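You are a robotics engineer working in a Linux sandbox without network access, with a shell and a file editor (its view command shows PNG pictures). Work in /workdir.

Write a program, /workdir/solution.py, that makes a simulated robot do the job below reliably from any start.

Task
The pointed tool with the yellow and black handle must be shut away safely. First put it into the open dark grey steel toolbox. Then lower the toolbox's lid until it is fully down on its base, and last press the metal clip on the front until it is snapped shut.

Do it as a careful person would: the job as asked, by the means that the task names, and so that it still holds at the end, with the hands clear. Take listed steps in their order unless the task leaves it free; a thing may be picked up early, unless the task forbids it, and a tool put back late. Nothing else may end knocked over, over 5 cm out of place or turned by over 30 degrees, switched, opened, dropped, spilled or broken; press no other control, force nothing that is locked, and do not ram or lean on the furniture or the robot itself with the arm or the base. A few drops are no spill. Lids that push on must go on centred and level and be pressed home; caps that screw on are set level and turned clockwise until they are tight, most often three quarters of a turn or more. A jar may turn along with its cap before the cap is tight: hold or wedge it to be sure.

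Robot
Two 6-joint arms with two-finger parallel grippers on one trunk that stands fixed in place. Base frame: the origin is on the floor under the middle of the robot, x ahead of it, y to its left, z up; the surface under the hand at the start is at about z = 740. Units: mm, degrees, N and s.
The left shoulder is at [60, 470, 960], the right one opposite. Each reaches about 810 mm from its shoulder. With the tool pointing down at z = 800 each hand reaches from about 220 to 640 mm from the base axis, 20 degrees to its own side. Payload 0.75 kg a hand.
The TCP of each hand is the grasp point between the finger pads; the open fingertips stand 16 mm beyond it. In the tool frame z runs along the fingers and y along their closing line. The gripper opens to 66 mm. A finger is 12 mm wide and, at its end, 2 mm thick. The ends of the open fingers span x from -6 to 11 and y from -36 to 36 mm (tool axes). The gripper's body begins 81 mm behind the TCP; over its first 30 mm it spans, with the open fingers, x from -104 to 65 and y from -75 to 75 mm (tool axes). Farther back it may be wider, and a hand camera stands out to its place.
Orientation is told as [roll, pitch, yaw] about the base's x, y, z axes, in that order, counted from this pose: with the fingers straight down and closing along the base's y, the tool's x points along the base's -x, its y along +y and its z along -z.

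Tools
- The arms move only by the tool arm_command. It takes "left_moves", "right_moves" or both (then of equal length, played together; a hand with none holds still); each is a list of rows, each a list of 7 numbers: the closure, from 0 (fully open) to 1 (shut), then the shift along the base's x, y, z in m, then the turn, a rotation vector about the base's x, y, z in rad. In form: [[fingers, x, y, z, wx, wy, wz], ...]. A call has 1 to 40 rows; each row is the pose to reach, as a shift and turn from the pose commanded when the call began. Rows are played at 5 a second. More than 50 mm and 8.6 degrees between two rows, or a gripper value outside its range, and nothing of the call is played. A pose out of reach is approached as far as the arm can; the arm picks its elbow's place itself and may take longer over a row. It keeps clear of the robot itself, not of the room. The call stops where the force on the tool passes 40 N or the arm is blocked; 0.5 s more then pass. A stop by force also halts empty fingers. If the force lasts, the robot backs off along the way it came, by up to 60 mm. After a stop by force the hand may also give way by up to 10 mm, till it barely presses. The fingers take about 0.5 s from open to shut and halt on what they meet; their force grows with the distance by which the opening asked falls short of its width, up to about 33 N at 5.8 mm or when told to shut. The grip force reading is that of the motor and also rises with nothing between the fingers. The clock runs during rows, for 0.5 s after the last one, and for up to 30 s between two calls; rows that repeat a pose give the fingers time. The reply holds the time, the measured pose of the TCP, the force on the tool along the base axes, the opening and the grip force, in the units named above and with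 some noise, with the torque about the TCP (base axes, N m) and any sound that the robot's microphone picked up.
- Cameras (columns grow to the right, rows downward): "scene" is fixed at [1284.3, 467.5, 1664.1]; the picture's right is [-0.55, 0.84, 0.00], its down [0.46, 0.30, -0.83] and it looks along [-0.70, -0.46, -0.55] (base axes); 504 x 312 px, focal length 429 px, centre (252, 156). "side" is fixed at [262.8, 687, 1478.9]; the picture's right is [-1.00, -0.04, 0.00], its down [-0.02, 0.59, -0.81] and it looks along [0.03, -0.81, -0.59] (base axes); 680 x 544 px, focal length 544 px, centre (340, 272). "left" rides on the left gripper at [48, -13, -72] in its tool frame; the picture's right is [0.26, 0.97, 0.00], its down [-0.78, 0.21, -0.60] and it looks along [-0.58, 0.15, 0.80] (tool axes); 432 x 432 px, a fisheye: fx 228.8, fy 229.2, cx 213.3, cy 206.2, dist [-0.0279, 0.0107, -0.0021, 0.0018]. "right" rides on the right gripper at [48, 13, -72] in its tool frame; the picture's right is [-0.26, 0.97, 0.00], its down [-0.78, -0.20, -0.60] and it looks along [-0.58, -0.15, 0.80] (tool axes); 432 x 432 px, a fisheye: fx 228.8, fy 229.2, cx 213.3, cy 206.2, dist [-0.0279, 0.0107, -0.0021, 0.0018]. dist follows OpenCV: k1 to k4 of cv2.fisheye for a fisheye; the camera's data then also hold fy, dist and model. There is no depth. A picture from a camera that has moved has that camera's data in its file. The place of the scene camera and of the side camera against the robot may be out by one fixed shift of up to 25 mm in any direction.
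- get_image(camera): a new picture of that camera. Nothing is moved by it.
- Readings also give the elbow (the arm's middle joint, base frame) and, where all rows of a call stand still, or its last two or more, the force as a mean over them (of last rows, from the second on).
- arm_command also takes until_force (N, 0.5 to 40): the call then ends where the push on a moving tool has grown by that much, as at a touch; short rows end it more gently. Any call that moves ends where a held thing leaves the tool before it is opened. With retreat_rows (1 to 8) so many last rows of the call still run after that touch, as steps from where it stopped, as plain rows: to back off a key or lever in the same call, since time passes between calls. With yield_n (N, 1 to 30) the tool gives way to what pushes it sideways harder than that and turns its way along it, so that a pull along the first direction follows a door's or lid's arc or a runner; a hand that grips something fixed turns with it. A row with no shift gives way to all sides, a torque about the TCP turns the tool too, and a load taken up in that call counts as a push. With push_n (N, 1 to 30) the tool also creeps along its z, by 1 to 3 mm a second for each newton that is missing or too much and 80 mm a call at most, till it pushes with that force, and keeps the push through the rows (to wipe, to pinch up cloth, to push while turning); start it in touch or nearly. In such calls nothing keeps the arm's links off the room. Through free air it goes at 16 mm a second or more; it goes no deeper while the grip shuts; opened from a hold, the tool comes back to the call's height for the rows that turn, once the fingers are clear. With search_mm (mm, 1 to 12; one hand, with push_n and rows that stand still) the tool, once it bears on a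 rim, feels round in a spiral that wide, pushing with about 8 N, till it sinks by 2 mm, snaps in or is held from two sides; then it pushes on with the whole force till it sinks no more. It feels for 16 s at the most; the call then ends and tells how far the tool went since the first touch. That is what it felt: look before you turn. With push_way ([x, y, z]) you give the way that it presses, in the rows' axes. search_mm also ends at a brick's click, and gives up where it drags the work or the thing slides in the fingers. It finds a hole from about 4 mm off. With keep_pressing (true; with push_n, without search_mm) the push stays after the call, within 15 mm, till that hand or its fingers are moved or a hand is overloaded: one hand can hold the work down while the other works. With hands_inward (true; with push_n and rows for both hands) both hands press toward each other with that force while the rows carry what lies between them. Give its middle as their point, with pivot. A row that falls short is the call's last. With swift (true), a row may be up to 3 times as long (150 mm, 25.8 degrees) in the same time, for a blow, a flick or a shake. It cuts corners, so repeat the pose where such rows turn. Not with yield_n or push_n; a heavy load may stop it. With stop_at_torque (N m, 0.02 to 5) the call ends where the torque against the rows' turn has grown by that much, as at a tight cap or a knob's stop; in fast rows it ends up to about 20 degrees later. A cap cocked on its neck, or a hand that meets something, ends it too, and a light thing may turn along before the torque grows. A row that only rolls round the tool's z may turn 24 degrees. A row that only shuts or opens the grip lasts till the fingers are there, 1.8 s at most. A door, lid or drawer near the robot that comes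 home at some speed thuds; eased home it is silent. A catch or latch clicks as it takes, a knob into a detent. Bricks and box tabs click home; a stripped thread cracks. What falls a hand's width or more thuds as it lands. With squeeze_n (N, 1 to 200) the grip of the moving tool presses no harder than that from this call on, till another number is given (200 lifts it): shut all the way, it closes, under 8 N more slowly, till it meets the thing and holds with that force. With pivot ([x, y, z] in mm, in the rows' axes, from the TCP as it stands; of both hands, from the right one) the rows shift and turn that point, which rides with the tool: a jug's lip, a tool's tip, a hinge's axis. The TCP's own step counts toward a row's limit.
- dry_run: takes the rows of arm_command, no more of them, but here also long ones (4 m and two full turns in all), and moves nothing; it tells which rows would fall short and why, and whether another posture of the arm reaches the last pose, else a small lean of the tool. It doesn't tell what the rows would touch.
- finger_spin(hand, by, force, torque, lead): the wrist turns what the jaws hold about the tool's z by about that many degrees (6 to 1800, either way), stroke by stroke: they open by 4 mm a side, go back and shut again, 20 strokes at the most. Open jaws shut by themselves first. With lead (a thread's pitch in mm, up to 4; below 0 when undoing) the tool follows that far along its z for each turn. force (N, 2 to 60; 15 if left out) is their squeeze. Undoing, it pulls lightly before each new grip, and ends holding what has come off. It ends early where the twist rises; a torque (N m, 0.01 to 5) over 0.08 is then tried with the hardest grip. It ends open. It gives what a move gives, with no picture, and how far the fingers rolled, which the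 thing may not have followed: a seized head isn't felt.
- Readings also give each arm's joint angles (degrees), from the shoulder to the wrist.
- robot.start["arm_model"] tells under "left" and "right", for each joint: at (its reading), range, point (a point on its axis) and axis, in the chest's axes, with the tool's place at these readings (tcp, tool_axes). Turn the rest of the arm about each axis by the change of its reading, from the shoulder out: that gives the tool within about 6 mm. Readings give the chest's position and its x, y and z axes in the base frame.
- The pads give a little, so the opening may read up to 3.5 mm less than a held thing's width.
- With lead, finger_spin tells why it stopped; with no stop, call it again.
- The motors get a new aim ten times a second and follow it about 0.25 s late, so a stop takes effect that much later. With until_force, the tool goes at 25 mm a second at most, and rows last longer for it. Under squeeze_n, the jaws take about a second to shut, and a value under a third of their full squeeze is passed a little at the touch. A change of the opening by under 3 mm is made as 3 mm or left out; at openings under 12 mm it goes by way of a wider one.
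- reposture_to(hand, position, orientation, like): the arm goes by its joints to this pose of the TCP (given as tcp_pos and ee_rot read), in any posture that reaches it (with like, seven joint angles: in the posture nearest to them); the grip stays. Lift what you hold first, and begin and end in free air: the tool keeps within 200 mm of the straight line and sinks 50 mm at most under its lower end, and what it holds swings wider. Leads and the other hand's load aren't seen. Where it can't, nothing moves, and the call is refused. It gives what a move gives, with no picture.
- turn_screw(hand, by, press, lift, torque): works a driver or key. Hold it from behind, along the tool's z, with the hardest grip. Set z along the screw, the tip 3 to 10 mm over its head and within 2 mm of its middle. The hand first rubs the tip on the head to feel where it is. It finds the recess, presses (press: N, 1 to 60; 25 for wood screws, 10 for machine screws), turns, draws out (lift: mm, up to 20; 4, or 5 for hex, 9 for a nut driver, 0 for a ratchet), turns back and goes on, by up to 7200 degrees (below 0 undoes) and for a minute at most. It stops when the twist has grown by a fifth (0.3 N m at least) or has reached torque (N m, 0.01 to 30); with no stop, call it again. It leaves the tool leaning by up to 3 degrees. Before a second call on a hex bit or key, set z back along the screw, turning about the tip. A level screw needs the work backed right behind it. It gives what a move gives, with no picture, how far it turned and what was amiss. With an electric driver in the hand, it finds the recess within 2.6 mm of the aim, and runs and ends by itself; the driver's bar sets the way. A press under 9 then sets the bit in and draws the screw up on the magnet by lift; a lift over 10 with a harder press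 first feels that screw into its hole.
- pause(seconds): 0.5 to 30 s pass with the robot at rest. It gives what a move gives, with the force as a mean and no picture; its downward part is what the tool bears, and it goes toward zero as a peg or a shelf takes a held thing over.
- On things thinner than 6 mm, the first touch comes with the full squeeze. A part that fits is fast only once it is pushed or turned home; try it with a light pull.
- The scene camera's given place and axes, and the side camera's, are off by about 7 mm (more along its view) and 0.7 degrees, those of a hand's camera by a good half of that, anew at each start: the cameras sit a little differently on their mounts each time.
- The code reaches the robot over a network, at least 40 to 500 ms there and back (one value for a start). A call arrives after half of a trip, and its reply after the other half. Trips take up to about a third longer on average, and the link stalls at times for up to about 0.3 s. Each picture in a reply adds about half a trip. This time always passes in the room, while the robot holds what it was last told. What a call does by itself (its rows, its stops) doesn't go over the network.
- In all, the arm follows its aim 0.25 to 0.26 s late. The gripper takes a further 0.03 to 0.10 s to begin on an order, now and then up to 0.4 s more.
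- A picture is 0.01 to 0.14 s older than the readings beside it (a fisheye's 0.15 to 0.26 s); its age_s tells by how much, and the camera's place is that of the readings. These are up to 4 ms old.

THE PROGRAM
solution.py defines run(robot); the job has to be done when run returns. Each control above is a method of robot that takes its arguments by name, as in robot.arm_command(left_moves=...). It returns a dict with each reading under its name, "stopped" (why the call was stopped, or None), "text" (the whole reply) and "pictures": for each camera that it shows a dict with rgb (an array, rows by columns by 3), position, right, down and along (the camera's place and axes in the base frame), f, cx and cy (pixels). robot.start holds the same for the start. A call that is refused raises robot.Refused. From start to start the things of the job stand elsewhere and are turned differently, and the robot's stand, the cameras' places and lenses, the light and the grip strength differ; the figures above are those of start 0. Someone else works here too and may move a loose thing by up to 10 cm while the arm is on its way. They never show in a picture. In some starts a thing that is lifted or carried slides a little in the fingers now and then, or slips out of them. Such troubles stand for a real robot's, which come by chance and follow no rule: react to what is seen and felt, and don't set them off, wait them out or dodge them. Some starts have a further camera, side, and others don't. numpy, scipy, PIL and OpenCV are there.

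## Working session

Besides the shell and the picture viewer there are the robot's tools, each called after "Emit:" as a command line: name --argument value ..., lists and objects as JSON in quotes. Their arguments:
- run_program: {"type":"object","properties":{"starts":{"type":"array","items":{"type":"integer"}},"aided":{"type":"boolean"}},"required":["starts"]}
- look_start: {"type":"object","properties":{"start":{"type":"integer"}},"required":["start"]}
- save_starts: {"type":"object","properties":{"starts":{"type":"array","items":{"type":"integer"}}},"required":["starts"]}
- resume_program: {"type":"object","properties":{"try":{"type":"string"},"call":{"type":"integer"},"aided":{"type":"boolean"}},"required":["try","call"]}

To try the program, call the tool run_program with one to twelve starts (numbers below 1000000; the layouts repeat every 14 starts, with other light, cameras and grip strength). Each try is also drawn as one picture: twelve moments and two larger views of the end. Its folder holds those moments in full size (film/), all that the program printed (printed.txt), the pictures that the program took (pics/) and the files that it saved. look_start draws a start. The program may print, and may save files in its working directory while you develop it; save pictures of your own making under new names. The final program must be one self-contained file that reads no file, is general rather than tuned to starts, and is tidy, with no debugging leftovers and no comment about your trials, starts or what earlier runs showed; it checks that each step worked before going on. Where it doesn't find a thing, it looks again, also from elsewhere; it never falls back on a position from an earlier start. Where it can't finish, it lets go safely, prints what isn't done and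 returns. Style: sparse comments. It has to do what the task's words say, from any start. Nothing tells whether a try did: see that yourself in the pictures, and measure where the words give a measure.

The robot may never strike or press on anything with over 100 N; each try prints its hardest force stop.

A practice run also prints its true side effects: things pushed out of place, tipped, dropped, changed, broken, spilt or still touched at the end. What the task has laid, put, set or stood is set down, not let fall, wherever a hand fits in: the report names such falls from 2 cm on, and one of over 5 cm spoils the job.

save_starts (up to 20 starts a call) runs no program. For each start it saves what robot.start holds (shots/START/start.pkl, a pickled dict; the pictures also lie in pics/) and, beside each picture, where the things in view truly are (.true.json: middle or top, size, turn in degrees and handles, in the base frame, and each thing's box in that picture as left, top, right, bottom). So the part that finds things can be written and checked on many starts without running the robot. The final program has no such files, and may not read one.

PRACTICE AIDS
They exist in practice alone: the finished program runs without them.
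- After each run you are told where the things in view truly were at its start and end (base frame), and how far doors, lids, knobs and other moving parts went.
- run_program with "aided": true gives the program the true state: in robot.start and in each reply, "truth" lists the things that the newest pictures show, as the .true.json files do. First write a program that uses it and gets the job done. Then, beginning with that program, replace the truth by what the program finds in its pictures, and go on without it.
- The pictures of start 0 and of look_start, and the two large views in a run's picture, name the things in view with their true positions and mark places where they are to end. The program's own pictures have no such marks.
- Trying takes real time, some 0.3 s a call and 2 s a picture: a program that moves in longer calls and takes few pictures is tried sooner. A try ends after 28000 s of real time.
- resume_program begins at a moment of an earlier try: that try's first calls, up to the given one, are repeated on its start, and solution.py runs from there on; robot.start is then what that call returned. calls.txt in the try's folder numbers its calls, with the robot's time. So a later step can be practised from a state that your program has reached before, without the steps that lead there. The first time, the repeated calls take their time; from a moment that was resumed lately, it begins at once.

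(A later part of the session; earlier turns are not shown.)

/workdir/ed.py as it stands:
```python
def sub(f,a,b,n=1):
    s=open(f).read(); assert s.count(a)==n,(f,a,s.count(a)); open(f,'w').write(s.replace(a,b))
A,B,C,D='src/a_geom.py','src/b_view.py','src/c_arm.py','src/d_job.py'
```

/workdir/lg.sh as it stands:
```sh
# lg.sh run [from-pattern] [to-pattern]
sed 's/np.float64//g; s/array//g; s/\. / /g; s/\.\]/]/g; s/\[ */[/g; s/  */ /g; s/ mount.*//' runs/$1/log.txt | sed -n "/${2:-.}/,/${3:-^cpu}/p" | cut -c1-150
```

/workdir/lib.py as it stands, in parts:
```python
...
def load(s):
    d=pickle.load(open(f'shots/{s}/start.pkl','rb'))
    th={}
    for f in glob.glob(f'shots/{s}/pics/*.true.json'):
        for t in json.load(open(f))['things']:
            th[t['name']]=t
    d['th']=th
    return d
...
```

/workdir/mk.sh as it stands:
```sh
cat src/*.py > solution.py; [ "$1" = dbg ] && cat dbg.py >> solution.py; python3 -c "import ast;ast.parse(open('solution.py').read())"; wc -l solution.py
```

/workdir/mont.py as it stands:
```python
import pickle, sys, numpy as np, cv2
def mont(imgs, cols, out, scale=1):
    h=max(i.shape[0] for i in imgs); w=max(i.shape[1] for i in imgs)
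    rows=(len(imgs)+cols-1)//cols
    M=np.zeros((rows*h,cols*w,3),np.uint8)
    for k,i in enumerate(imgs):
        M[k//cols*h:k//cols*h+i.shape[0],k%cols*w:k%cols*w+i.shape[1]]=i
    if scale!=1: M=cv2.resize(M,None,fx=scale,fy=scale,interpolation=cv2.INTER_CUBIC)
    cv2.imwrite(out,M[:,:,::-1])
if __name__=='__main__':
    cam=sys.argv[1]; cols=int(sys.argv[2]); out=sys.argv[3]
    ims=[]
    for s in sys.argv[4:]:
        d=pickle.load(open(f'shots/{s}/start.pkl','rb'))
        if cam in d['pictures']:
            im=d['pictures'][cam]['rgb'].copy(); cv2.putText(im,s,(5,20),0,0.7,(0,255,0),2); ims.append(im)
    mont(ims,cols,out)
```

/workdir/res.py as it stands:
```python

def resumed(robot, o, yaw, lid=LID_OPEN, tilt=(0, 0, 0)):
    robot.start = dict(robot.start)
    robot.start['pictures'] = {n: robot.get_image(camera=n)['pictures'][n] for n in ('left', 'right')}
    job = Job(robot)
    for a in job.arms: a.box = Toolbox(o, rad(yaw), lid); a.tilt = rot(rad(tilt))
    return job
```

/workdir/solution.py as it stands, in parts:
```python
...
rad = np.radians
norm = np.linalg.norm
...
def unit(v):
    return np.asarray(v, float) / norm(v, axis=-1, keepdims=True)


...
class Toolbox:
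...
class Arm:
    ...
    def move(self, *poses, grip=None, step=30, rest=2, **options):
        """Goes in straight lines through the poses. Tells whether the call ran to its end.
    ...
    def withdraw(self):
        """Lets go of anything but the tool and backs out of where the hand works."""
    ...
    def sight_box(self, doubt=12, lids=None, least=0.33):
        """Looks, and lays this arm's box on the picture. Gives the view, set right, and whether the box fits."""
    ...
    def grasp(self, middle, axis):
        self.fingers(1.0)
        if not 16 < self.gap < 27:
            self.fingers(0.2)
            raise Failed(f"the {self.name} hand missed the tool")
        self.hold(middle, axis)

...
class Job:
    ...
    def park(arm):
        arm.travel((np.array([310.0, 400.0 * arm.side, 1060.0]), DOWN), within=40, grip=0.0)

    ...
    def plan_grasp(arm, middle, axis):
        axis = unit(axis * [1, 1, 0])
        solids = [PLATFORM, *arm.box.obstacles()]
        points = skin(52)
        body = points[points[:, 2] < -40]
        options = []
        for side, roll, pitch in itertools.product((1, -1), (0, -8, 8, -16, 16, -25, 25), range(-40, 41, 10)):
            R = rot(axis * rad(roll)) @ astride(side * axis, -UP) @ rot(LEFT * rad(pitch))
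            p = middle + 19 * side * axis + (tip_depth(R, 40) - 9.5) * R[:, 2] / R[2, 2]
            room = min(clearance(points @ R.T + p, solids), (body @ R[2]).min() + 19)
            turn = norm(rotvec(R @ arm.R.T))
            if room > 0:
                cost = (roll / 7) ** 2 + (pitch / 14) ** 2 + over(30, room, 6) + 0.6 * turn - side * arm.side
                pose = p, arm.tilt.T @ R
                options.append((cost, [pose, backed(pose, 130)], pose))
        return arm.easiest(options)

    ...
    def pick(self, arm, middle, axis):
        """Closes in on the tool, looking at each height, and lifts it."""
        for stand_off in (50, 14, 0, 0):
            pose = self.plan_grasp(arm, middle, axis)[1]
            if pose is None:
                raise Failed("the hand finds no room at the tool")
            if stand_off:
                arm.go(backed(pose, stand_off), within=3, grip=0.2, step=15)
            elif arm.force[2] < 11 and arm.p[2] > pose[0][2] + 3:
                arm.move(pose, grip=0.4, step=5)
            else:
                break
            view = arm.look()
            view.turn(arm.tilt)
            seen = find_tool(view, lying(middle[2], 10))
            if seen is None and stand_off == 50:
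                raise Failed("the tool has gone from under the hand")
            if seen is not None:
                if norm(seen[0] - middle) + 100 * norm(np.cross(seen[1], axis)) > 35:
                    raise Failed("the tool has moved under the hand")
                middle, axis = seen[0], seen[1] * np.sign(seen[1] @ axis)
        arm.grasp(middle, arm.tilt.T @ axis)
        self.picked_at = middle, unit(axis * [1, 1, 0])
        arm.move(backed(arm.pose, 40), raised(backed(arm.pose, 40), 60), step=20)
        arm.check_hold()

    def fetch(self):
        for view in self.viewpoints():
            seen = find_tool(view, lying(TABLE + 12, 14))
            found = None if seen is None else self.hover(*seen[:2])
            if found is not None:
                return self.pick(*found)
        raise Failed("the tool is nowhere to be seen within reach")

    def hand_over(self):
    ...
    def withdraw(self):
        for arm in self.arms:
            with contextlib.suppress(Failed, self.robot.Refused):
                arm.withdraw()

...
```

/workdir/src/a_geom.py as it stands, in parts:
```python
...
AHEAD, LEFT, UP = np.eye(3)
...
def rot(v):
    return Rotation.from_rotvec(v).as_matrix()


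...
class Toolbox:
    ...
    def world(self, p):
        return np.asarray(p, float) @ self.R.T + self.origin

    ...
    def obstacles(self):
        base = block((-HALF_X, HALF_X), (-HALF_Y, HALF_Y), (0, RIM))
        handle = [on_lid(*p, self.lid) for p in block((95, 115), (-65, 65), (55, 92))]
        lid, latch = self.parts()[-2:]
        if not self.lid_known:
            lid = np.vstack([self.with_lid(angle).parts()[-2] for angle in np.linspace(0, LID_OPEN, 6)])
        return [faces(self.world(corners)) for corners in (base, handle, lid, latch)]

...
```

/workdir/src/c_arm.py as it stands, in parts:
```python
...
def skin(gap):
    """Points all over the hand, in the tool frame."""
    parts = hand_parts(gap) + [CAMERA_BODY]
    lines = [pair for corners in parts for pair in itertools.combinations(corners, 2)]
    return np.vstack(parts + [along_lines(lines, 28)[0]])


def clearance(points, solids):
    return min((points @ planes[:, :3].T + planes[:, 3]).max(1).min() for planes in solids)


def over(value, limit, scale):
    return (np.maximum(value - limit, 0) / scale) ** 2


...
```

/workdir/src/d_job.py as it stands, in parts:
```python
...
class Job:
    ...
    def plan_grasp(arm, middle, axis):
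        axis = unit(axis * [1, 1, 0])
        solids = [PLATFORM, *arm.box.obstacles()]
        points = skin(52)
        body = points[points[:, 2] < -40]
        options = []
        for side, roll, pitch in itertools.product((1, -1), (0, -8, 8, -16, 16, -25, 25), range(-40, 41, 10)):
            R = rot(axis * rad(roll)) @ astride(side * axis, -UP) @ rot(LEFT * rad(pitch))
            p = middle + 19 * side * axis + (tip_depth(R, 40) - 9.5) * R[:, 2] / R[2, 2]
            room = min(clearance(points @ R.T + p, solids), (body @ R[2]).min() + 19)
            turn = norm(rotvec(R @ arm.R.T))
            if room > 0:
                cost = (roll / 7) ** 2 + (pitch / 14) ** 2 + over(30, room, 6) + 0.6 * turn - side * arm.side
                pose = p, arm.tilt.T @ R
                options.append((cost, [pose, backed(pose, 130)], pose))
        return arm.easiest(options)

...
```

Emit:
resume_program --try "022_start46" --call 93

```text
start 46: the program ran to its end; ended at 225 s after 7 calls; force stops 0; side effects: none; picture: runs/024_start46/film.png
truly, at the start (base frame, mm): punch-down tool middle [408.0, 221.0, 752.0], turned 153.0 degrees; steel toolbox middle [457.0, -105.0, 807.0], turned -97.0 degrees; steel toolbox lid middle [615.0, -124.0, 970.0], turned to 105.0 degrees (shut 0.0, open 105.0); toolbox latch middle [296.0, -152.0, 809.0], turned to 70.0 degrees (shut 0.0, open 70.0); wire nut middle [401.0, -274.0, 755.0], turned -90.0 degrees; wire nut middle [405.0, -240.0, 755.0], turned -96.0 degrees; pull grip box middle [432.0, -178.0, 764.0], turned -99.0 degrees; screwdriver middle [377.0, -153.0, 756.0], turned -98.0 degrees; outlet box middle [469.0, -3.0, 778.0], turned -97.0 degrees; cable tie roll middle [465.0, 70.0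, 753.0], turned -98.0 degrees; wall plate middle [474.0, -87.0, 747.0], turned -94.0 degrees
truly, at the end (base frame, mm): punch-down tool middle [473.0, -199.0, 756.0], turned 80.0 degrees; steel toolbox middle [457.0, -105.0, 807.0], turned -97.0 degrees; steel toolbox lid middle [457.0, -105.0, 904.0], turned to -0.0 degrees (shut 0.0, open 105.0); toolbox latch middle [296.0, -151.0, 809.0], turned to 70.0 degrees (shut 0.0, open 70.0); wire nut middle [401.0, -274.0, 755.0], turned -91.0 degrees; wire nut middle [404.0, -240.0, 755.0], turned -96.0 degrees; pull grip box middle [431.0, -178.0, 764.0], turned -99.0 degrees; white test lead middle [551.0, 374.0, 743.0]; white lead second plug middle [532.0, 523.0, 746.0], turned 0.0 degrees; screwdriver middle [377.0, -153.0, 756.0], turned -98.0 degrees; white lead first plug middle [572.0, 498.0, 746.0], turned 0.0 degrees; keystone jack middle [566.0, -420.0, 755.0], turned -98.0 degrees; wall plate middle [474.0, -87.0, 747.0], turned -95.0 degrees
truly, parts that move: steel toolbox lid turns from 0 (shut) to 105 (open) degrees: 105 at the start, -0 to 105 on the way, -0 at the end; toolbox latch turns from 0 (shut) to 70 (open) degrees: 70 at the start, 70 to 70 on the way, 70 at the end; insert press handle slides from 0 (shut) to 62 (open) mm: -0 at the start, -0 to -0 on the way, -0 at the end; cell tester test button slides from 0 (shut) to 3 (open) mm: -0 at the start, -0 to -0 on the way, -0 at the end
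```

```bash
cd /workdir && sh lg.sh 024_start46; sh lg.sh 022_start47 "." "== stow_tool" | grep -v "^ BOX\|SEARCH" | sed 's/ oF[^ ]* [^ ]* [^ ]*//; s/ q\[.*//' | sed -n '20,130p'
```

```text
 3 r t213 p[347 -272 925] err[0 0 0] gap64 F[-11 -6 17] oF[4 -0 0] st227 q[67 16 147 -108 79 72]
 4 r t218 p[301 -278 898] err[2 -0 -20] gap66 F[3 9 -10] oF[4 -1 -0] st211 q[76 9 150 -93 68 67]
 5 r t220 p[278 -278 956] err[0 -3 -2] gap66 F[3 -2 -11] oF[3 -0 0] st215 q[81 -6 150 -82 71 49]
 6 r t225 p[378 -291 1134] err[1 6 -3] gap66 F[10 9 10] oF[2 0 0] st471 q[30 -10 89 -0 82 -53]
 BOX 7 right [455 -109 736] yaw -6.1 tilt [4.1 0.3 -3.3] [(0, 0.43), (65, 0.3), (85, 0.32), (105, 0.32)]
 LID 0 [0.51, 0.47, 0.39, 0.32, 0.26, 0.27, 0.27, 0.28, 0.27, 0.28, 0.51]
cpu 3.9793147550000003
 STOP 22 stopped in row 4 (left hand): the held thing left the tool; the commanded pose is now the measured one
!!!! FAILED ('the tool slipped out of the fingers',)
 23 l t44 p[436 187 940] err[-2 -0 -15] gap0 F[-1 0 -9] st508
 24 r t46 p[376 -230 1092] err[0 3 -10] gap66 F[-0 1 -8] st497
 25 r t50 p[382 -226 1033] err[-0 -2 6] gap66 F[6 14 4] st456
 TOOL None
== tool_is_in False
 28 r t57 p[426 -150 1020] err[0 -6 5] gap66 F[-3 -15 -3] st482
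 TOOL None
== tool_is_in False
 TOOL [476 134 750] [79 61 0] 1.1 0
 32 l t68 p[368 120 870] err[-0 2 1] gap66 F[17 -8 -5] st419
 TOOL [485 133 757] [77 64 3] 0.3 [-27.6 -17.1 160.1]
 34 l t71 p[421 116 826] err[-3 -3 13] gap53 F[-15 5 5] st433
 35 l t72 p[427 118 813] err[0 2 -1] gap53 F[-12 4 4] st437
 TOOL [481 130 755] [77 64 2] 0.5 [-10.9 1.3 79.1]
 37 l t74 p[444 116 785] err[-0 -0 2] gap53 F[-15 4 7] st449
 TOOL [480 130 754] [77 64 2] 0.5 [-14.9 2.3 47 ]
 39 l t76 p[451 118 772] err[-1 -0 0] gap40 F[-14 5 7] st453
 TOOL [480 130 754] [77 64 2] 0.2 [-16.5 -0.2 32.3]
 41 l t78 p[453 116 773] err[0 0 0] gap26 F[-13 4 7] st454
 STOP 42 stopped in row 5 (left hand): the held thing left the tool; the commanded pose is now the measured one
!!!! FAILED ('the tool slipped out of the fingers',)
 43 l t82 p[426 118 912] err[-1 0 -18] gap0 F[-2 1 -9] st462
 44 r t84 p[408 -165 1085] err[1 4 -9] gap66 F[2 1 -8] st505
 45 r t89 p[387 -229 1032] err[-1 -1 6] gap66 F[5 15 4] st457
 TOOL None
== tool_is_in False
 48 r t95 p[426 -149 1021] err[-0 -5 6] gap66 F[-3 -15 -4] st484
 TOOL None
== tool_is_in False
 TOOL [461 133 749] [79 61 1] 0.4 0
 52 l t102 p[369 100 894] err[4 1 22] gap66 F[4 -2 6] st449
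 53 l t104 p[364 102 874] err[-2 -0 2] gap66 F[4 -2 5] st448
 TOOL [471 135 756] [77 64 3] 0.5 [-29.4 -3.5 160 ]
 55 l t106 p[419 128 812] err[-2 -2 -3] gap53 F[4 -1 6] st419
 56 l t107 p[420 131 810] err[-3 1 -5] gap53 F[-1 -0 2] st418
 57 l t109 p[419 130 810] err[-3 1 -5] gap53 F[-10 3 0] st419
 58 l t110 p[421 129 812] err[-0 0 -3] gap53 F[-9 4 -3] st420
 TOOL [464 132 753] [78 62 2] 1.2 [-10.8 3.1 72.6]
 60 l t112 p[434 121 789] err[3 -1 8] gap53 F[-16 3 5] st429
 61 l t113 p[434 122 784] err[2 -0 3] gap53 F[-4 1 7] st429
 62 l t114 p[432 123 781] err[1 0 -1] gap53 F[-11 3 5] st429
 TOOL [463 132 751] [78 63 2] 0.9 [-17.3 1.9 40.4]
 64 l t116 p[433 124 767] err[-6 -2 -1] gap40 F[-14 3 7] st431
 TOOL [463 133 751] [78 62 2] 0.6 [-20.2 -4.1 28.3]
 66 l t118 p[435 122 769] err[0 0 0] gap26 F[-11 3 8] st433
 67 l t121 p[412 130 843] err[-5 3 -21] gap24 F[-2 2 -12] st423
 TOOL [439 143 824] [79 61 5] 2.1 [-19.5 1.6 28.2]
 HELD left [-19.5 0 28.2] [-95 0 32]
== pick None
 69 l t128 p[396 82 1008] err[10 -3 24] gap24 F[3 1 6] st339
 70 l t130 p[390 89 985] err[0 -1 -0] gap24 F[4 -2 5] st329
 TOOL [417 69 983] [100 0 -0] 3.0 [-19.1 1.5 28.4]
 HELD left [-19.1 0 28.4] [-95 -0 31]
 73 r t141 p[429 -60 983] err[1 -2 -2] gap66 F[-5 -12 4] st429
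 TOOL [473 64 1006] [100 3 -10] 6.7 [46.4 -24.6 122.3]
 75 r t144 p[489 8 1005] err[1 1 -1] gap66 F[-6 -17 2] st518
 TOOL [462 73 1008] [99 4 -12] 2.1 [-25.3 -1.7 65.1]
 77 r t146 p[476 65 1005] err[1 -1 -2] gap66 F[-6 -21 2] st543
 TOOL [457 72 1001] [99 5 -12] 4.2 [-17.7 6.7 8 ]
 79 r t148 p[472 67 1003] err[2 2 4] gap66 F[-0 1 4] st542
 80 r t149 p[470 66 999] err[0 1 -0] gap66 F[1 3 4] st541
 TOOL [458 72 1000] [99 6 -12] 4.1 [-12.5 1.4 5.9]
 82 r t151 p[469 67 997] err[0 0 0] gap24 F[3 9 2] st540
 83 l t153 p[388 91 980] err[0 0 0] gap66 F[-3 -1 2] st327
 84 l t155 p[358 193 975] err[4 1 -6] gap66 F[13 2 -10] st251
 TOOL [456 70 997] [99 7 -13] 4.3 [-12.2 -0.3 4.1]
 HELD right [-12.2 -0 4.1] [100 -0 2]
== hand_over None
 PLACE [30 -120 26] z [27.1 5.3 -96.1] x [25.4 -96.7 1.8]
 87 r t169 p[429 -209 924] err[-1 -2 -7] gap24 F[7 18 0] st469
 TOOL [434 -198 919] [-39 -92 4] 6.8 [-11.9 0.8 4.3]
 HELD right [-11.9 0 4.3] [100 -0 -2]
 PLACE [30 -120 26.1] z [26 9.3 -96.1] x [26.5 -96.4 -2.2]
 91 r t175 p[420 -207 931] err[1 -1 1] gap24 F[6 17 -2] st450
 92 r t177 p[437 -205 850] err[-2 2 14] gap24 F[-0 2 6] st433
 93 r t179 p[436 -210 833] err[0 -2 -3] gap24 F[-5 -14 1] st435
 94 r t180 p[436 -210 834] err[0 -2 -2] gap24 F[-3 -13 -1] st436
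 95 r t182 p[441 -206 799] err[2 4 8] gap24 F[2 1 7] st433
 96 r t184 p[440 -208 770] err[2 1 4] gap23 F[2 1 12] st429
 97 r t186 p[440 -208 769] err[0 0 0] gap36 F[1 -3 10] st429
 98 r t187 p[430 -213 779] err[-6 -9 -25] gap36 F[0 -1 -9] st430
 99 r t190 p[426 -203 930] err[3 5 0] gap36 F[1 1 -9] st455
== put_down None
 100 r t194 p[385 -222 1029] err[1 6 3] gap66 F[0 3 -8] st458
 TOOL [447 -188 754] [-32 -95 -0] 1.4 [-20 13.2 283.6]
== tool_is_in True
== stow_tool None
 103 l t203 p[311 401 1062] err[1 1 2] gap66 F[12 6 7] st402
 104 r t207 p[429 -375 1139] err[-3 -1 10] gap66 F[-9 -5 -5] st455
 105 r t208 p[432 -377 1131] err[1 -1 2] gap66 F[-9 -5 -5] st456
 108 r t213 p[507 -399 1110] err[-3 -1 -4] gap66 F[-14 -7 -5] st495
 109 r t214 p[512 -400 1114] err[1 0 1] gap66 F[-14 -6 -7] st499
 111 r t216 p[511 -402 1114] err[5 3 -10] gap66 F[16 7 5] st499
 112 r t217 p[505 -403 1126] err[0 -1 2] gap66 F[16 7 4] st497
 113 r t220 p[518 -359 1082] err[-4 -4 13] gap66 F[2 0 5] st475
 114 r t221 p[523 -357 1065] err[-1 0 -4] gap66 F[-12 -6 -4] st476
 115 r t224 p[454 -309 1062] err[5 0 -4] gap66 F[12 10 7] st424
 116 r t227 p[382 -258 1046] err[-4 1 9] gap66 F[2 -1 3] st396
 117 r t230 p[331 -226 980] err[-1 -1 -3] gap66 F[2 -1 0] st384
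 118 r t233 p[318 -198 948] err[2 -3 -4] gap66 F[5 -14 0] st404
 119 r t240 p[316 -195 908] err[0 0 0] gap65 F[-0 -9 9] st405
 HEARD 120 heard: thud
 120 r t245 p[268 -173 896] err[3 1 -4] gap66 F[6 -10 4] st418
 121 r t247 p[247 -160 944] err[0 -1 -12] gap66 F[2 -0 -8] st431
 122 r t251 p[386 -249 1150] err[-1 8 2] gap66 F[6 16 12] st533
 LID 0 [0.59, 0.47, 0.39, 0.35, 0.29, 0.29, 0.31, 0.28, 0.31, 0.31, 0.59]
== lower_lid None
 124 l t259 p[285 -23 878] err[-2 4 -2] gap66 F[-17 13 1] st500
 LATCH 70.0
```

```bash
cd /workdir && for d in runs/01[0-9]_start* runs/02[0-2]_start*; do [ -f $d/log.txt ] || continue; n=$(grep -c "held thing left" $d/log.txt); if [ $n -gt 0 ]; then echo "-- $d"; sh lg.sh $(basename $d) | grep -B2 -A2 "held thing left" | sed 's/ oF.*//; s/the held thing.*//' | grep -v "FAILED\|^--" | tr '\n' '|' | cut -c1-420; echo; fi; done; echo; grep -h -B1 "== pick" runs/01[5-9]_start*/log.txt runs/02[0-2]_start*/log.txt | grep HELD | sed 's/\[/ /g; s/\]/ /g' | awk '{printf "%s:%.0f(%.0f) ", substr($2,1,1), $5-($3-2.5)*$8/$6, $8}'
```

```text
-- runs/010_start10
 91 l t219 p[341 19 822] err[-0 -0 0] gap66 F[-12 6 4]| 92 l t223 p[341 17 822] err[0 0 0] gap32 F[-12 5 2]| STOP 93 stopped in row 21 (left hand): | 93 l t228 p[379 -6 866] err[-5 2 -10] gap28 F[-2 1 0]| 94 l t230 p[379 -6 866] err[0 0 0] gap66 F[3 -3 1]|

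-- runs/012_start3
 81 l t209 p[268 -46 818] err[0 0 -1] gap66 F[-13 8 3]| 82 l t213 p[269 -48 818] err[0 0 0] gap32 F[-3 2 4]| STOP 83 stopped in row 22 (left hand): | 83 l t219 p[294 -81 857] err[-9 -11 -16] gap26 F[0 -1 -0]| 84 l t221 p[294 -81 857] err[0 0 0] gap66 F[1 0 0]|

-- runs/014_start5
 89 l t229 p[296 -35 815] err[1 0 0] gap66 F[-10 6 4]| 90 l t233 p[296 -35 816] err[0 0 0] gap32 F[-15 11 3]| STOP 91 stopped in row 22 (left hand): | 91 l t239 p[332 -63 860] err[-3 -3 -9] gap27 F[-6 4 1]| 92 l t241 p[333 -63 860] err[0 0 0] gap66 F[1 -0 1]|

-- runs/014_start6
 82 l t198 p[292 22 816] err[1 0 -1] gap66 F[-10 5 4]| 83 l t202 p[292 20 816] err[0 0 0] gap32 F[-7 2 5]| STOP 84 stopped in row 22 (left hand): | 84 l t208 p[329 -7 863] err[-3 -2 -7] gap28 F[5 -3 2]| 85 l t211 p[329 -7 864] err[0 0 0] gap66 F[4 -3 1]|

-- runs/014_start7
 86 l t199 p[337 -38 815] err[-2 0 -1] gap66 F[-15 8 5]| 87 l t203 p[340 -38 816] err[0 0 0] gap31 F[-15 8 2]| STOP 88 stopped in row 21 (left hand): | 88 l t208 p[376 -64 856] err[-6 2 -14] gap26 F[5 -2 2]| 89 l t210 p[376 -64 856] err[0 0 0] gap66 F[0 -1 0]|

-- runs/016_start25
 80 l t200 p[347 -25 814] err[-2 -1 -1] gap66 F[-16 8 4]| 81 l t204 p[352 -23 814] err[0 0 0] gap32 F[-2 1 6]| STOP 82 stopped in row 22 (left hand): | 82 l t209 p[389 -48 855] err[-5 4 -14] gap27 F[7 -4 2]| 83 l t211 p[389 -48 855] err[0 0 0] gap66 F[-7 4 -1]|

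-- runs/016_start29
 TOOL [389 170 751] [62 78 -3] 2.3 [-18.3 3.3 5.2]| 17 l t38 p[400 186 756] err[0 0 0] gap21 F[-1 1 6]| STOP 18 stopped in row 9 (left hand): | 19 l t43 p[397 188 936] err[0 0 -12] gap0 F[1 0 -8]|

-- runs/017_start34
 TOOL [407 263 751] [-97 24 -4] 3.8 [-22.2 -1.6 5.1]| 17 l t32 p[387 270 756] err[0 0 0] gap21 F[-6 -1 10]| STOP 18 stopped in row 6 (left hand): | 19 l t36 p[383 272 936] err[0 0 -12] gap0 F[2 0 -9]| 107 l t225 p[292 24 817] err[0 1 -0] gap66 F[-12 6 4]| 108 l t229 p[291 22 817] err[0 0 0] gap32 F[-2 -1 5]| STOP 109 stopped in row 22 (left hand): | 109 l t235 p[328 -6 864] err[-4 -3 -8] gap28 F[1 2 0]| 110 l t237 p[

-- runs/017_start35
 80 l t195 p[337 -33 819] err[1 -1 1] gap66 F[-16 8 2]| 81 l t200 p[338 -34 819] err[0 0 0] gap32 F[-13 8 3]| STOP 82 stopped in row 22 (left hand): | 82 l t206 p[371 -61 861] err[-6 -5 -11] gap28 F[-3 3 -1]| 83 l t208 p[371 -61 861] err[0 0 0] gap66 F[-3 3 -0]|

-- runs/020_start37
 105 r t237 p[295 -83 822] err[1 -0 -2] gap66 F[-2 6 4]| 106 r t242 p[298 -81 822] err[0 0 0] gap32 F[1 4 1]| STOP 107 stopped in row 22 (right hand): | 107 r t248 p[332 -110 869] err[-4 -2 -9] gap27 F[3 -3 -3]| 108 r t250 p[331 -110 869] err[0 0 0] gap66 F[1 -4 -1]|

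-- runs/022_start43
 79 r t193 p[286 -89 817] err[-1 2 0] gap66 F[-0 1 4]| 80 r t197 p[287 -91 815] err[0 0 0] gap32 F[3 -10 1]| STOP 81 stopped in row 22 (right hand): | 81 r t202 p[324 -120 858] err[-2 -2 -13] gap28 F[2 -4 -1]| 82 r t205 p[324 -120 858] err[0 0 0] gap66 F[2 -4 -0]|

-- runs/022_start45
 TOOL [435 189 751] [100 4 -2] 2.3 [-22.4 -2.7 8.1]| 20 l t46 p[457 187 763] err[0 0 0] gap21 F[0 1 5]| STOP 21 stopped in row 7 (left hand): | 22 l t51 p[442 196 930] err[0 -0 -12] gap0 F[-1 -1 -8]|

-- runs/022_start46
 TOOL [434 208 751] [-89 46 -3] 2.5 [-17.7 0.1 13.1]| 19 l t40 p[416 216 761] err[0 0 0] gap21 F[-10 4 5]| STOP 20 stopped in row 7 (left hand): | 21 l t44 p[411 225 943] err[0 -0 -11] gap0 F[1 0 -9]|

-- runs/022_start47
 HELD left [-20.1 0 5.3] [98 -0 20]|== pick None| STOP 22 stopped in row 4 (left hand): | 23 l t44 p[436 187 940] err[-2 -0 -15] gap0 F[-1 0 -9]| TOOL [480 130 754] [77 64 2] 0.2 [-16.5 -0.2 32.3]| 41 l t78 p[453 116 773] err[0 0 0] gap26 F[-13 4 7]| STOP 42 stopped in row 5 (left hand): | 43 l t82 p[426 118 912] err[-1 0 -18] gap0 F[-2 1 -9]|

-- runs/022_start48
 87 l t206 p[295 16 817] err[1 0 -0] gap66 F[-4 2 4]| 88 l t210 p[295 15 817] err[0 0 0] gap32 F[-2 1 5]| STOP 89 stopped in row 22 (left hand): | 89 l t215 p[331 -12 864] err[-5 -2 -7] gap28 F[0 1 0]| 90 l t218 p[331 -12 865] err[0 0 0] gap66 F[-0 1 1]|

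-- runs/022_start49
 HELD left [-22.9 0 5.6] [100 -0 4]|== pick None| STOP 21 stopped in row 5 (left hand): | 22 l t45 p[444 227 953] err[-0 -1 -14] gap0 F[0 -1 -9]| 116 l t268 p[339 -37 813] err[-1 -1 -3] gap66 F[-10 4 4]| 117 l t273 p[340 -39 814] err[0 0 0] gap31 F[-5 2 4]| STOP 118 stopped in row 22 (left hand): | 118 l t278 p[376 -64 859] err[-6 -1 -11] gap27 F[9 -7 3]| 119 l t280 p[375 -63 859] err[0 0 0] gap66 F[-2 2 -1]|


l:7(1) l:9(7) l:10(4) l:7(3) l:12(-30) l:11(5) l:10(-29) l:7(16) l:7(-3) l:9(22) l:8(6) l:9(4) l:7(3) l:7(7) l:12(-4) l:7(4) l:7(1) l:11(-31) l:7(5) l:7(5) l:7(4) l:7(5) l:9(4) l:9(20) l:11(5) l:10(20) l:21(32) l:9(6) l:7(4) l:8(5) 
```

```bash
cd /workdir && python3 - <<'E'
from ed import *
sub(D,'''        arm.grasp(middle, arm.tilt.T @ axis)
''','''        # A leaning hand meets the table early, and gets deeper only with its fingers nearly shut.
        lack = np.cross(axis, np.cross(middle - arm.p, axis))
        if norm(lack) > 13:
            arm.move((arm.p + unit(lack) * min(norm(lack) - 8, 14), arm.R), grip=0.52, step=3)
        arm.grasp(middle, arm.tilt.T @ axis)
''')
sub(D,'''(0, -8, 8, -16, 16, -25, 25), range(-40, 41, 10)):''','''range(-32, 33, 8), range(-40, 41, 10)):''')
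E
cat > x.py <<'E'
def _run(robot):
    job = resumed(robot, [489,-97,740], -34.7); job.fixed = ['scene']
    for a in job.arms: a.box = Toolbox([489,-97,740], rad(-34.7))
    job.withdraw()
    job.park(job.right)
    for a in job.arms: a.sight_box(20)
    job.fetch()
    job.hand_over()
E
sh mk.sh dbg; cat res.py x.py >> solution.py
```

```text
1441 solution.py
```

Emit:
resume_program --try "022_start47" --call 23

```text
start 47: the program ran to its end; ended at 113 s after 41 calls; force stops 0; side effects: tool is still touched; picture: runs/025_start47/film.png
truly, at the start (base frame, mm): punch-down tool middle [460.0, 194.0, 752.0], turned -7.0 degrees; steel toolbox middle [483.0, -90.0, 807.0], turned -125.0 degrees; steel toolbox lid middle [613.0, -181.0, 970.0], turned to 105.0 degrees (shut 0.0, open 105.0); toolbox latch middle [319.0, -55.0, 809.0], turned to 70.0 degrees (shut 0.0, open 70.0); wire nut middle [354.0, -212.0, 755.0], turned -119.0 degrees; wire nut middle [373.0, -184.0, 755.0], turned -124.0 degrees; pull grip box middle [426.0, -142.0, 764.0], turned -127.0 degrees; screwdriver middle [390.0, -94.0, 756.0], turned -126.0 degrees; wall plate middle [506.0, -82.0, 747.0], turned -123.0 degrees
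truly, at the end (base frame, mm): punch-down tool middle [463.0, 93.0, 982.0], turned 3.0 degrees; steel toolbox middle [483.0, -90.0, 807.0], turned -125.0 degrees; steel toolbox lid middle [613.0, -181.0, 970.0], turned to 105.0 degrees (shut 0.0, open 105.0); toolbox latch middle [319.0, -55.0, 809.0], turned to 70.0 degrees (shut 0.0, open 70.0); outlet box middle [542.0, -6.0, 778.0], turned -125.0 degrees; cable tie roll middle [573.0, 60.0, 753.0], turned -126.0 degrees; screwdriver middle [390.0, -94.0, 756.0], turned -126.0 degrees; wall plate middle [506.0, -82.0, 747.0], turned -123.0 degrees; pull grip box middle [426.0, -142.0, 764.0], turned -127.0 degrees; insert press power switch middle [734.0, 22.0, 795.0], turned to -24.0 degrees (shut -24.0, open 24.0); white test lead middle [551.0, 374.0, 743.0]; wire nut middle [373.0, -184.0, 755.0], turned -124.0 degrees; insert press handle middle [803.0, 90.0, 957.0], slid to -0.0 (shut 0.0, open 62.0); green test lead middle [621.0, 374.0, 743.0]; insert press middle [810.0, 90.0, 885.0], turned -90.0 degrees; white lead second plug middle [532.0, 523.0, 746.0], turned 0.0 degrees
truly, parts that move: steel toolbox lid turns from 0 (shut) to 105 (open) degrees: 105 at the start, 105 to 105 on the way, 105 at the end; toolbox latch turns from 0 (shut) to 70 (open) degrees: 70 at the start, 70 to 70 on the way, 70 at the end; insert press power switch turns from -24 (shut) to 24 (open) degrees: -24 at the start, -24 to -24 on the way, -24 at the end; insert press handle slides from 0 (shut) to 62 (open) mm: -0 at the start, -0 to -0 on the way, -0 at the end
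```

```bash
cd /workdir && sh lg.sh 025_start47 | sed 's/ oF[^ ]* [^ ]* [^ ]*//; s/ q\[.*//'
```

```text
 3 l t46 p[441 183 1021] err[4 -1 1] gap0 F[-4 -0 -10] st547
 4 r t48 p[378 -230 1091] err[2 4 -10] gap66 F[-1 0 -8] st498
 5 r t52 p[308 -400 1072] err[-1 -1 12] gap66 F[6 10 4] st403
 BOX 6 left [485 -91 737] yaw -34.7 tilt [-4.5 0.8 -0 ] [(105, 0.45)]
 BOX 7 right [484 -85 736] yaw -34.7 tilt [-5.7 -2.8 2.6] [(105, 0.61)]
 TOOL [476 134 750] [79 61 0] 1.1 0
 10 l t64 p[366 115 877] err[-3 3 8] gap66 F[12 -5 -0] st431
 BOX 11 left [485 -91 737] yaw -34.7 tilt [-4.5 0.8 -0 ] [(105, 0.0)]
 TOOL [485 127 755] [79 62 1] 0.2 [-24.2 -18.3 167.8]
 12 l t67 p[423 111 819] err[-3 -1 8] gap53 F[-10 3 5] st444
 13 l t68 p[424 109 810] err[-1 -2 -1] gap53 F[-15 7 5] st448
 TOOL [482 129 753] [79 61 0] 0.3 [-19.4 3.7 80 ]
 15 l t70 p[445 116 781] err[-0 0 -0] gap53 F[-15 4 7] st456
 TOOL [481 131 753] [79 61 0] 0.2 [-16.3 0.2 44.6]
 17 l t72 p[453 115 771] err[2 -2 1] gap40 F[-16 4 6] st462
 TOOL [481 131 752] [79 61 0] 0.1 [-17.3 2.3 31.4]
 19 l t74 p[456 112 768] err[2 -1 8] gap33 F[-24 6 17] st464
 20 l t76 p[459 110 770] err[0 0 0] gap27 F[-13 4 12] st466
 21 l t78 p[430 113 831] err[-7 3 -29] gap23 F[2 0 -10] st456
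 TOOL [461 132 816] [-79 -61 -4] 0.8 [-20.8 0.2 33 ]
 HELD left [-20.8 0 33 ] [-85 -0 52]
== pick None
 23 l t86 p[398 82 1008] err[11 -2 23] gap23 F[1 1 7] st321
 24 l t87 p[390 90 985] err[0 -1 -0] gap23 F[4 -1 8] st309
 TOOL [426 71 984] [100 -1 4] 2.5 [-21 -0.7 34.8]
 HELD left [-21 -0 34.8] [-85 -0 53]
 26 r t95 p[429 -57 980] err[1 -1 -4] gap66 F[-5 -11 3] st429
 TOOL [477 69 1005] [100 1 -6] 6.2 [49 -27 124.3]
 28 r t97 p[482 10 1005] err[2 -2 -1] gap66 F[-6 -18 2] st510
 TOOL [464 78 1005] [100 5 -6] 4.8 [-17.1 -1 67.5]
 30 r t100 p[469 72 1002] err[-0 0 -4] gap66 F[-5 -20 2] st543
 31 r t101 p[468 72 1002] err[-0 0 -3] gap66 F[-4 -16 1] st543
 32 r t102 p[469 72 1005] err[-0 1 -1] gap66 F[-5 -16 1] st543
 TOOL [459 78 999] [99 4 -10] 4.4 [-9.1 6.2 6.7]
 34 r t104 p[464 71 986] err[1 -0 -14] gap66 F[5 14 -5] st537
 35 r t105 p[465 71 988] err[2 1 -11] gap66 F[2 -0 -9] st539
 36 r t106 p[464 73 1000] err[-0 2 1] gap66 F[3 5 -8] st539
 TOOL [460 79 998] [99 5 -10] 4.2 [-4.1 2.4 4.9]
 38 r t108 p[464 73 1000] err[0 0 0] gap24 F[2 5 -2] st539
 39 l t110 p[389 91 982] err[0 0 0] gap66 F[-3 -0 3] st307
 40 l t113 p[330 180 977] err[1 -5 -5] gap66 F[13 -2 -11] st205
 TOOL [460 78 1003] [100 5 -8] 4.9 [-4.1 -0.3 4.6]
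 HELD right [-4.1 -0 4.6] [100 -0 2]
== hand_over None
cpu 5.134665608000001
```

```bash
cd /workdir && cat dev.py fake.py | head -70
```

```text
import glob,pickle,json,os,time,sys
from mont import mont
for _f in sorted(glob.glob('/workdir/src/*.py')): exec(compile(open(_f).read(),_f,'exec'))
np.set_printoptions(suppress=True,linewidth=200,precision=1)
from lib import load,loadpic
def true_box(th,**k):
    t=th['steel toolbox']; return Toolbox([*t['centre'][:2],740],rad(t['yaw']+90),**k)
def handof(d,h): return (np.array(d[h+'_tcp_pos']),Rotation.from_euler('xyz',d[h+'_ee_rot'],degrees=True).as_matrix()@DOWN,d[h+'_finger_gap'])
def canvas(view,k=2): return (255*(cv2.resize(view.rgb,None,fx=k,fy=k,interpolation=cv2.INTER_CUBIC)/255.)**.7).astype(np.uint8)
def dots(im,view,P,k=2,col=(0,255,0),r=1):
    U=(view.pixels(P)+.5)*k-.5
    for u in U:
        if abs(u).max()<5000: cv2.circle(im,tuple(int(round(x)) for x in u),r,col,-1)
    return U
def runview(png,gap=66):
    p=loadpic(png); hand=None
    if p.get('model')=='fisheye':
        s=1 if 'right' in os.path.basename(png) else -1
        A=np.array([p['right'],p['down'],p['along']])
        T=np.array([[-.26*s,.966,0],[-.78,-.205*s,-.595],[-.575,-.154*s,.804]])
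        R=Rotation.from_matrix(A.T@T).as_matrix(); hand=(p['position']-R@[48,13*s,-72],R,gap)
    return View(p,hand)
def overlay(view,box,pivot,move,k=2,step=5,crop=True):
    im=canvas(view,k); P,Wy=shown_edges(view,box,pivot,move,step)
    U=dots(im,view,displaced(P,Wy,pivot,move)[0],k,r=1)
    if view.hand is not None:
        for c in hand_parts(view.hand[2])[3:]: dots(im,view,c@view.hand[1].T+view.hand[0],k,(255,0,255),3)
    elif crop:
        lo=np.maximum(U.min(0)-30,0).astype(int); hi=(U.max(0)+30).astype(int); im=im[lo[1]:hi[1],lo[0]:hi[0]]
    return im
def fitview(f):
    rgb,eye,axes,f_,centre,bend,hand,o,yaw,lid,latch=pickle.load(open(f,'rb'))
    v=View.__new__(View); v.rgb,v.eye,v.axes,v.f,v.centre,v.bend,v.hand=rgb,eye,axes,f_,centre,bend,hand; v.size=np.array(rgb.shape[1::-1]); v._edges={}
    return v,Toolbox(o,yaw,lid,latch)
# kinematic dry test: perfect arms, pictures are not rendered
from dev import *
s=int(sys.argv[1]); d=load(s)
class R: start=d; Refused=Exception
job=Job(R); box=true_box(d['th'])
for a in job.arms: a.box=true_box(d['th'])
def tp(a,pose,tag):
    t=time.time()
    try: w=a.route(pose)
    except Failed as e: print('  ',tag,'FAILED',e); w=None
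    a.q=a.posture(pose); a.p,a.R=pose
    print(f'  {tag} {a.name[0]} p{a.p.round()} z{(100*a.R[:,2]@box.R).round()} st{a.stretch(pose):.0f} q{np.degrees(a.q).round()} {time.time()-t:.1f}s')
L,Rr=job.arms
tp(Rr,Rr.pointing_at(box.world([10,-120,0]),280,0,-box.R[:,1])[1],'survey')
t=d['th']['punch-down tool']; y=rad(t['yaw']); ax=np.array([np.cos(y),np.sin(y),0]); m=np.array(t['centre'])-30*ax
c,pose=job.plan_grasp(L,m,ax); print('  grasp cost',c,job.plan_grasp(Rr,m,ax)[0]); tp(L,backed(pose,130),'hover')
L.tool=((m-pose[0])@pose[1],ax@pose[1]); L.gap=21; tp(L,backed(pose,90),'lift')
fe=L.tool[1]*np.sign(L.tool[0]@L.tool[1]); tp(L,(MEETING,astride(AHEAD,-LEFT)@astride(fe,UP).T),'meet')
m,ax=L.p+L.R@L.tool[0],L.R@L.tool[1]; h=(L.p-m)@ax; R_=astride(ax*np.sign(ax[0]),-L.R[:,2]); pose=backed((m+(h-np.copysign(40,h))*ax,R_),5)
tp(Rr,backed(pose,120),'take'); Rr.p=pose[0]; Rr.q=Rr.posture(pose); Rr.tool=((m-pose[0])@R_,ax@R_); Rr.gap=21; L.tool=None; L.gap=66; L.p=backed(L.pose,100)[0]; L.q=L.posture(L.pose)
taken=np.zeros((42,92),bool)
for x0,x1,y0,y1 in ((-42,8,-115,-35),(-44,-28,-182,-132),(-85,-63,-150,40),(-43,71,-15,55),(-40,60,74,200)): taken[int((x0+105)/5):int((x1+105)/5)+1,int((y0+230)/5):int((y1+230)/5)+1]=1
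job.room=cv2.distanceTransform(np.uint8(~taken),cv2.DIST_L2,5)*5; t=time.time(); pl=job.plan_place(); print('  place',pl[0],100*pl[1][:,0],round(time.time()-t,1))
tp(Rr,clear_of_rim(Rr.aim(*pl)),'over'); Rr.tool=None; Rr.gap=66; tp(L,job.rest_pose(L),'park')
ready=lambda l:backed(Rr.aim(*lid_pose(105,l,204,20)),65)
lean=Rr.easiest([((a / 35) ** 2, [ready(a)], a) for a in range(25, 81, 5)])[1]; r=ready(lean); tp(Rr,(r[0]+box.R@[-70,-25,15],r[1]),f'lid{lean}')
print('  arc st',round(Rr.stretch(r)),[round(Rr.stretch(Rr.aim(*lid_pose(a,lean)))) for a in (105,90,75,60,45,30,12)])
print('  arc strain',[round(Rr.strain(Rr.aim(*lid_pose(a,lean))),1) for a in (105,90,75,60,45,30,12)],Rr.strain(Rr.aim(*rim_pose(-30,-3))))
for a in job.arms: a.box.lid=0
pose=backed(raised(Rr.aim(*rim_pose(-30,-3)),25),20); Rr.p,Rr.R=pose; Rr.q=Rr.posture(pose)
arm = min(job.arms, key=lambda a: job.plan_clip(a)[0] + 0.15 * job.plan_hold(a.other)[0]); sw=job.plan_clip(arm)[1]; o=arm.other
h=job.plan_hold(o)[1]; tp(o,backed(raised(h,40),50),'hold'); o.p=h[0]; o.q=o.posture(o.pose); print('  hold st',o.stretch(o.pose))
b=arm.aim(*latch_pose(85,sw,110,14)); tp(arm,backed(b,90),f'latch{sw}'); print('  latch st',[round(arm.stretch(arm.aim(*latch_pose(a,sw)))) for a in (80,40,0)],'platform',clearance(skin(10)@b[1].T+b[0],[PLATFORM]))
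```

```bash
cd /workdir && python3 - <<'E'
from ed import *
sub(D,'''cost = (roll / 7) ** 2 + (pitch / 14) ** 2 + over(30, room, 6) + 0.6 * turn - side * arm.side''','''cost = (roll / 7) ** 2 + (pitch / 12) ** 2 + over(28, room, 8) + 0.6 * turn - side * arm.side''')
E
cat > t25.py <<'E'
from dev import *
st=load(5)
class R: start=st; Refused=Exception
job=Job(R)
for o,yaw in (([483,-90,740],-35),([457,-105,740],-7)):
  box=Toolbox(o,rad(yaw))
  for a in job.arms: a.box=box
  for name,base,out,along in (('front',[-105,180,12],-AHEAD,LEFT),('end',[-30,230,12],LEFT,AHEAD)):
    for ang in (0,15,45,90):
      row=[]
      for dist in (14,20,26,32,45,60,80):
        ax=rot(UP*rad(ang))@along
        m=box.world(np.array(base)+out*(dist+abs(ax@out)*40)); ax=box.R@ax
        c,pose=job.plan_grasp(job.left,m,ax)
        if pose is None: row.append('      none     '); continue
        z=pose[1][:,2]; pitch=np.degrees(np.arcsin(z@ax)); roll=np.degrees(np.arctan2(z@np.cross(UP,ax),-z[2]))
        room=clearance(skin(52)@pose[1].T+pose[0],box.obstacles())
        row.append(f'r{roll:3.0f} p{pitch:3.0f} rm{room:3.0f}')
      print(yaw,name,f'{ang:2d}',' | '.join(row))
E
python3 t25.py
```

```text
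-35 front  0       none      |       none      | r-32 p 20 rm  2 | r-24 p-20 rm  1 | r-24 p 10 rm 11 | r-16 p -0 rm 14 | r -8 p  0 rm 18
-35 front 15 r-24 p-30 rm  5 | r-24 p-30 rm 11 | r-24 p-30 rm 17 | r-16 p-20 rm  6 | r-16 p-20 rm 19 | r -8 p-10 rm 12 | r -8 p -0 rm 27
-35 front 45 r -8 p-30 rm 20 | r -8 p-30 rm 26 | r  0 p-30 rm 17 | r  0 p-30 rm 23 | r -0 p-20 rm 20 | r  0 p-10 rm 20 | r  0 p  0 rm 28
-35 front 90 r -8 p-20 rm  7 | r -8 p-20 rm 13 | r -8 p-20 rm 19 | r -8 p-20 rm 25 | r -0 p-10 rm 17 | r -0 p-10 rm 32 | r  0 p  0 rm 35
-35 end  0       none      |       none      | r-32 p 20 rm  3 | r-32 p 30 rm  6 | r-24 p 30 rm  7 | r-16 p 30 rm 10 | r -8 p 30 rm 15
-35 end 15       none      | r-32 p 20 rm  0 | r-32 p 20 rm  6 | r-32 p 20 rm  4 | r-24 p 20 rm  3 | r-24 p 20 rm 18 | r-16 p 20 rm 23
-35 end 45 r-32 p -0 rm  6 | r-32 p 10 rm  5 | r-32 p 10 rm  8 | r-32 p 10 rm 10 | r-24 p 10 rm  0 | r-24 p 10 rm 15 | r-16 p 20 rm 15
-35 end 90 r-24 p-20 rm 10 | r-24 p-20 rm 16 | r-24 p-20 rm 22 | r-24 p-20 rm 17 | r-24 p-10 rm 19 | r-24 p  0 rm 15 | r-24 p  0 rm 35
-7 front  0       none      |       none      | r-32 p -0 rm  4 | r-32 p -0 rm 10 | r-24 p -0 rm 12 | r-16 p  0 rm 14 | r -8 p  0 rm 18
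-7 front 15 r-32 p -0 rm  5 | r-24 p-10 rm  3 | r-24 p-10 rm  9 | r-24 p  0 rm 10 | r-16 p-10 rm 13 | r -8 p-10 rm 12 | r  0 p  0 rm 15
-7 front 45 r-16 p-20 rm 16 | r -8 p-20 rm  8 | r-16 p-10 rm 10 | r -8 p-10 rm  4 | r -8 p-10 rm 17 | r  0 p  0 rm  8 | r  8 p -0 rm 16
-7 front 90 r  0 p-20 rm  6 | r  0 p-20 rm 12 | r  0 p-20 rm 18 | r -0 p-10 rm  4 | r -0 p-10 rm 17 | r  0 p  0 rm 15 | r  0 p 10 rm 15
-7 end  0       none      |       none      | r-32 p  0 rm  4 | r-32 p  0 rm 10 | r-24 p -0 rm 12 | r-16 p  0 rm 14 | r -8 p -0 rm 18
-7 end 15 r-24 p-20 rm  1 | r-24 p-10 rm  3 | r-24 p-10 rm  9 | r-16 p-10 rm  0 | r-16 p-10 rm 13 | r-16 p -0 rm 22 | r -8 p  0 rm 27
-7 end 45 r-16 p-20 rm 16 | r-16 p-20 rm 22 | r -8 p-20 rm 14 | r -8 p-20 rm 20 | r -8 p-10 rm 17 | r -8 p-10 rm 32 | r  0 p  0 rm 28
-7 end 90 r  0 p-30 rm 29 | r  0 p-30 rm 35 | r -0 p-20 rm 18 | r -0 p-20 rm 24 | r -0 p-10 rm 17 | r -0 p-10 rm 32 | r  0 p  0 rm 35
```

```bash
cd /workdir && python3 - <<'E'
from ed import *
sub(D,'''                cost = (roll / 7) ** 2 + (pitch / 12) ** 2 + over(28, room, 8) + 0.6 * turn - side * arm.side
''','''                cost = ((roll / 7) ** 2 + (pitch / 12) ** 2 + over(28, room, 8) + over(10, room, 3)
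                        + 0.6 * turn - side * arm.side)
''')
E
sh mk.sh dbg
```

```text
1442 solution.py
```

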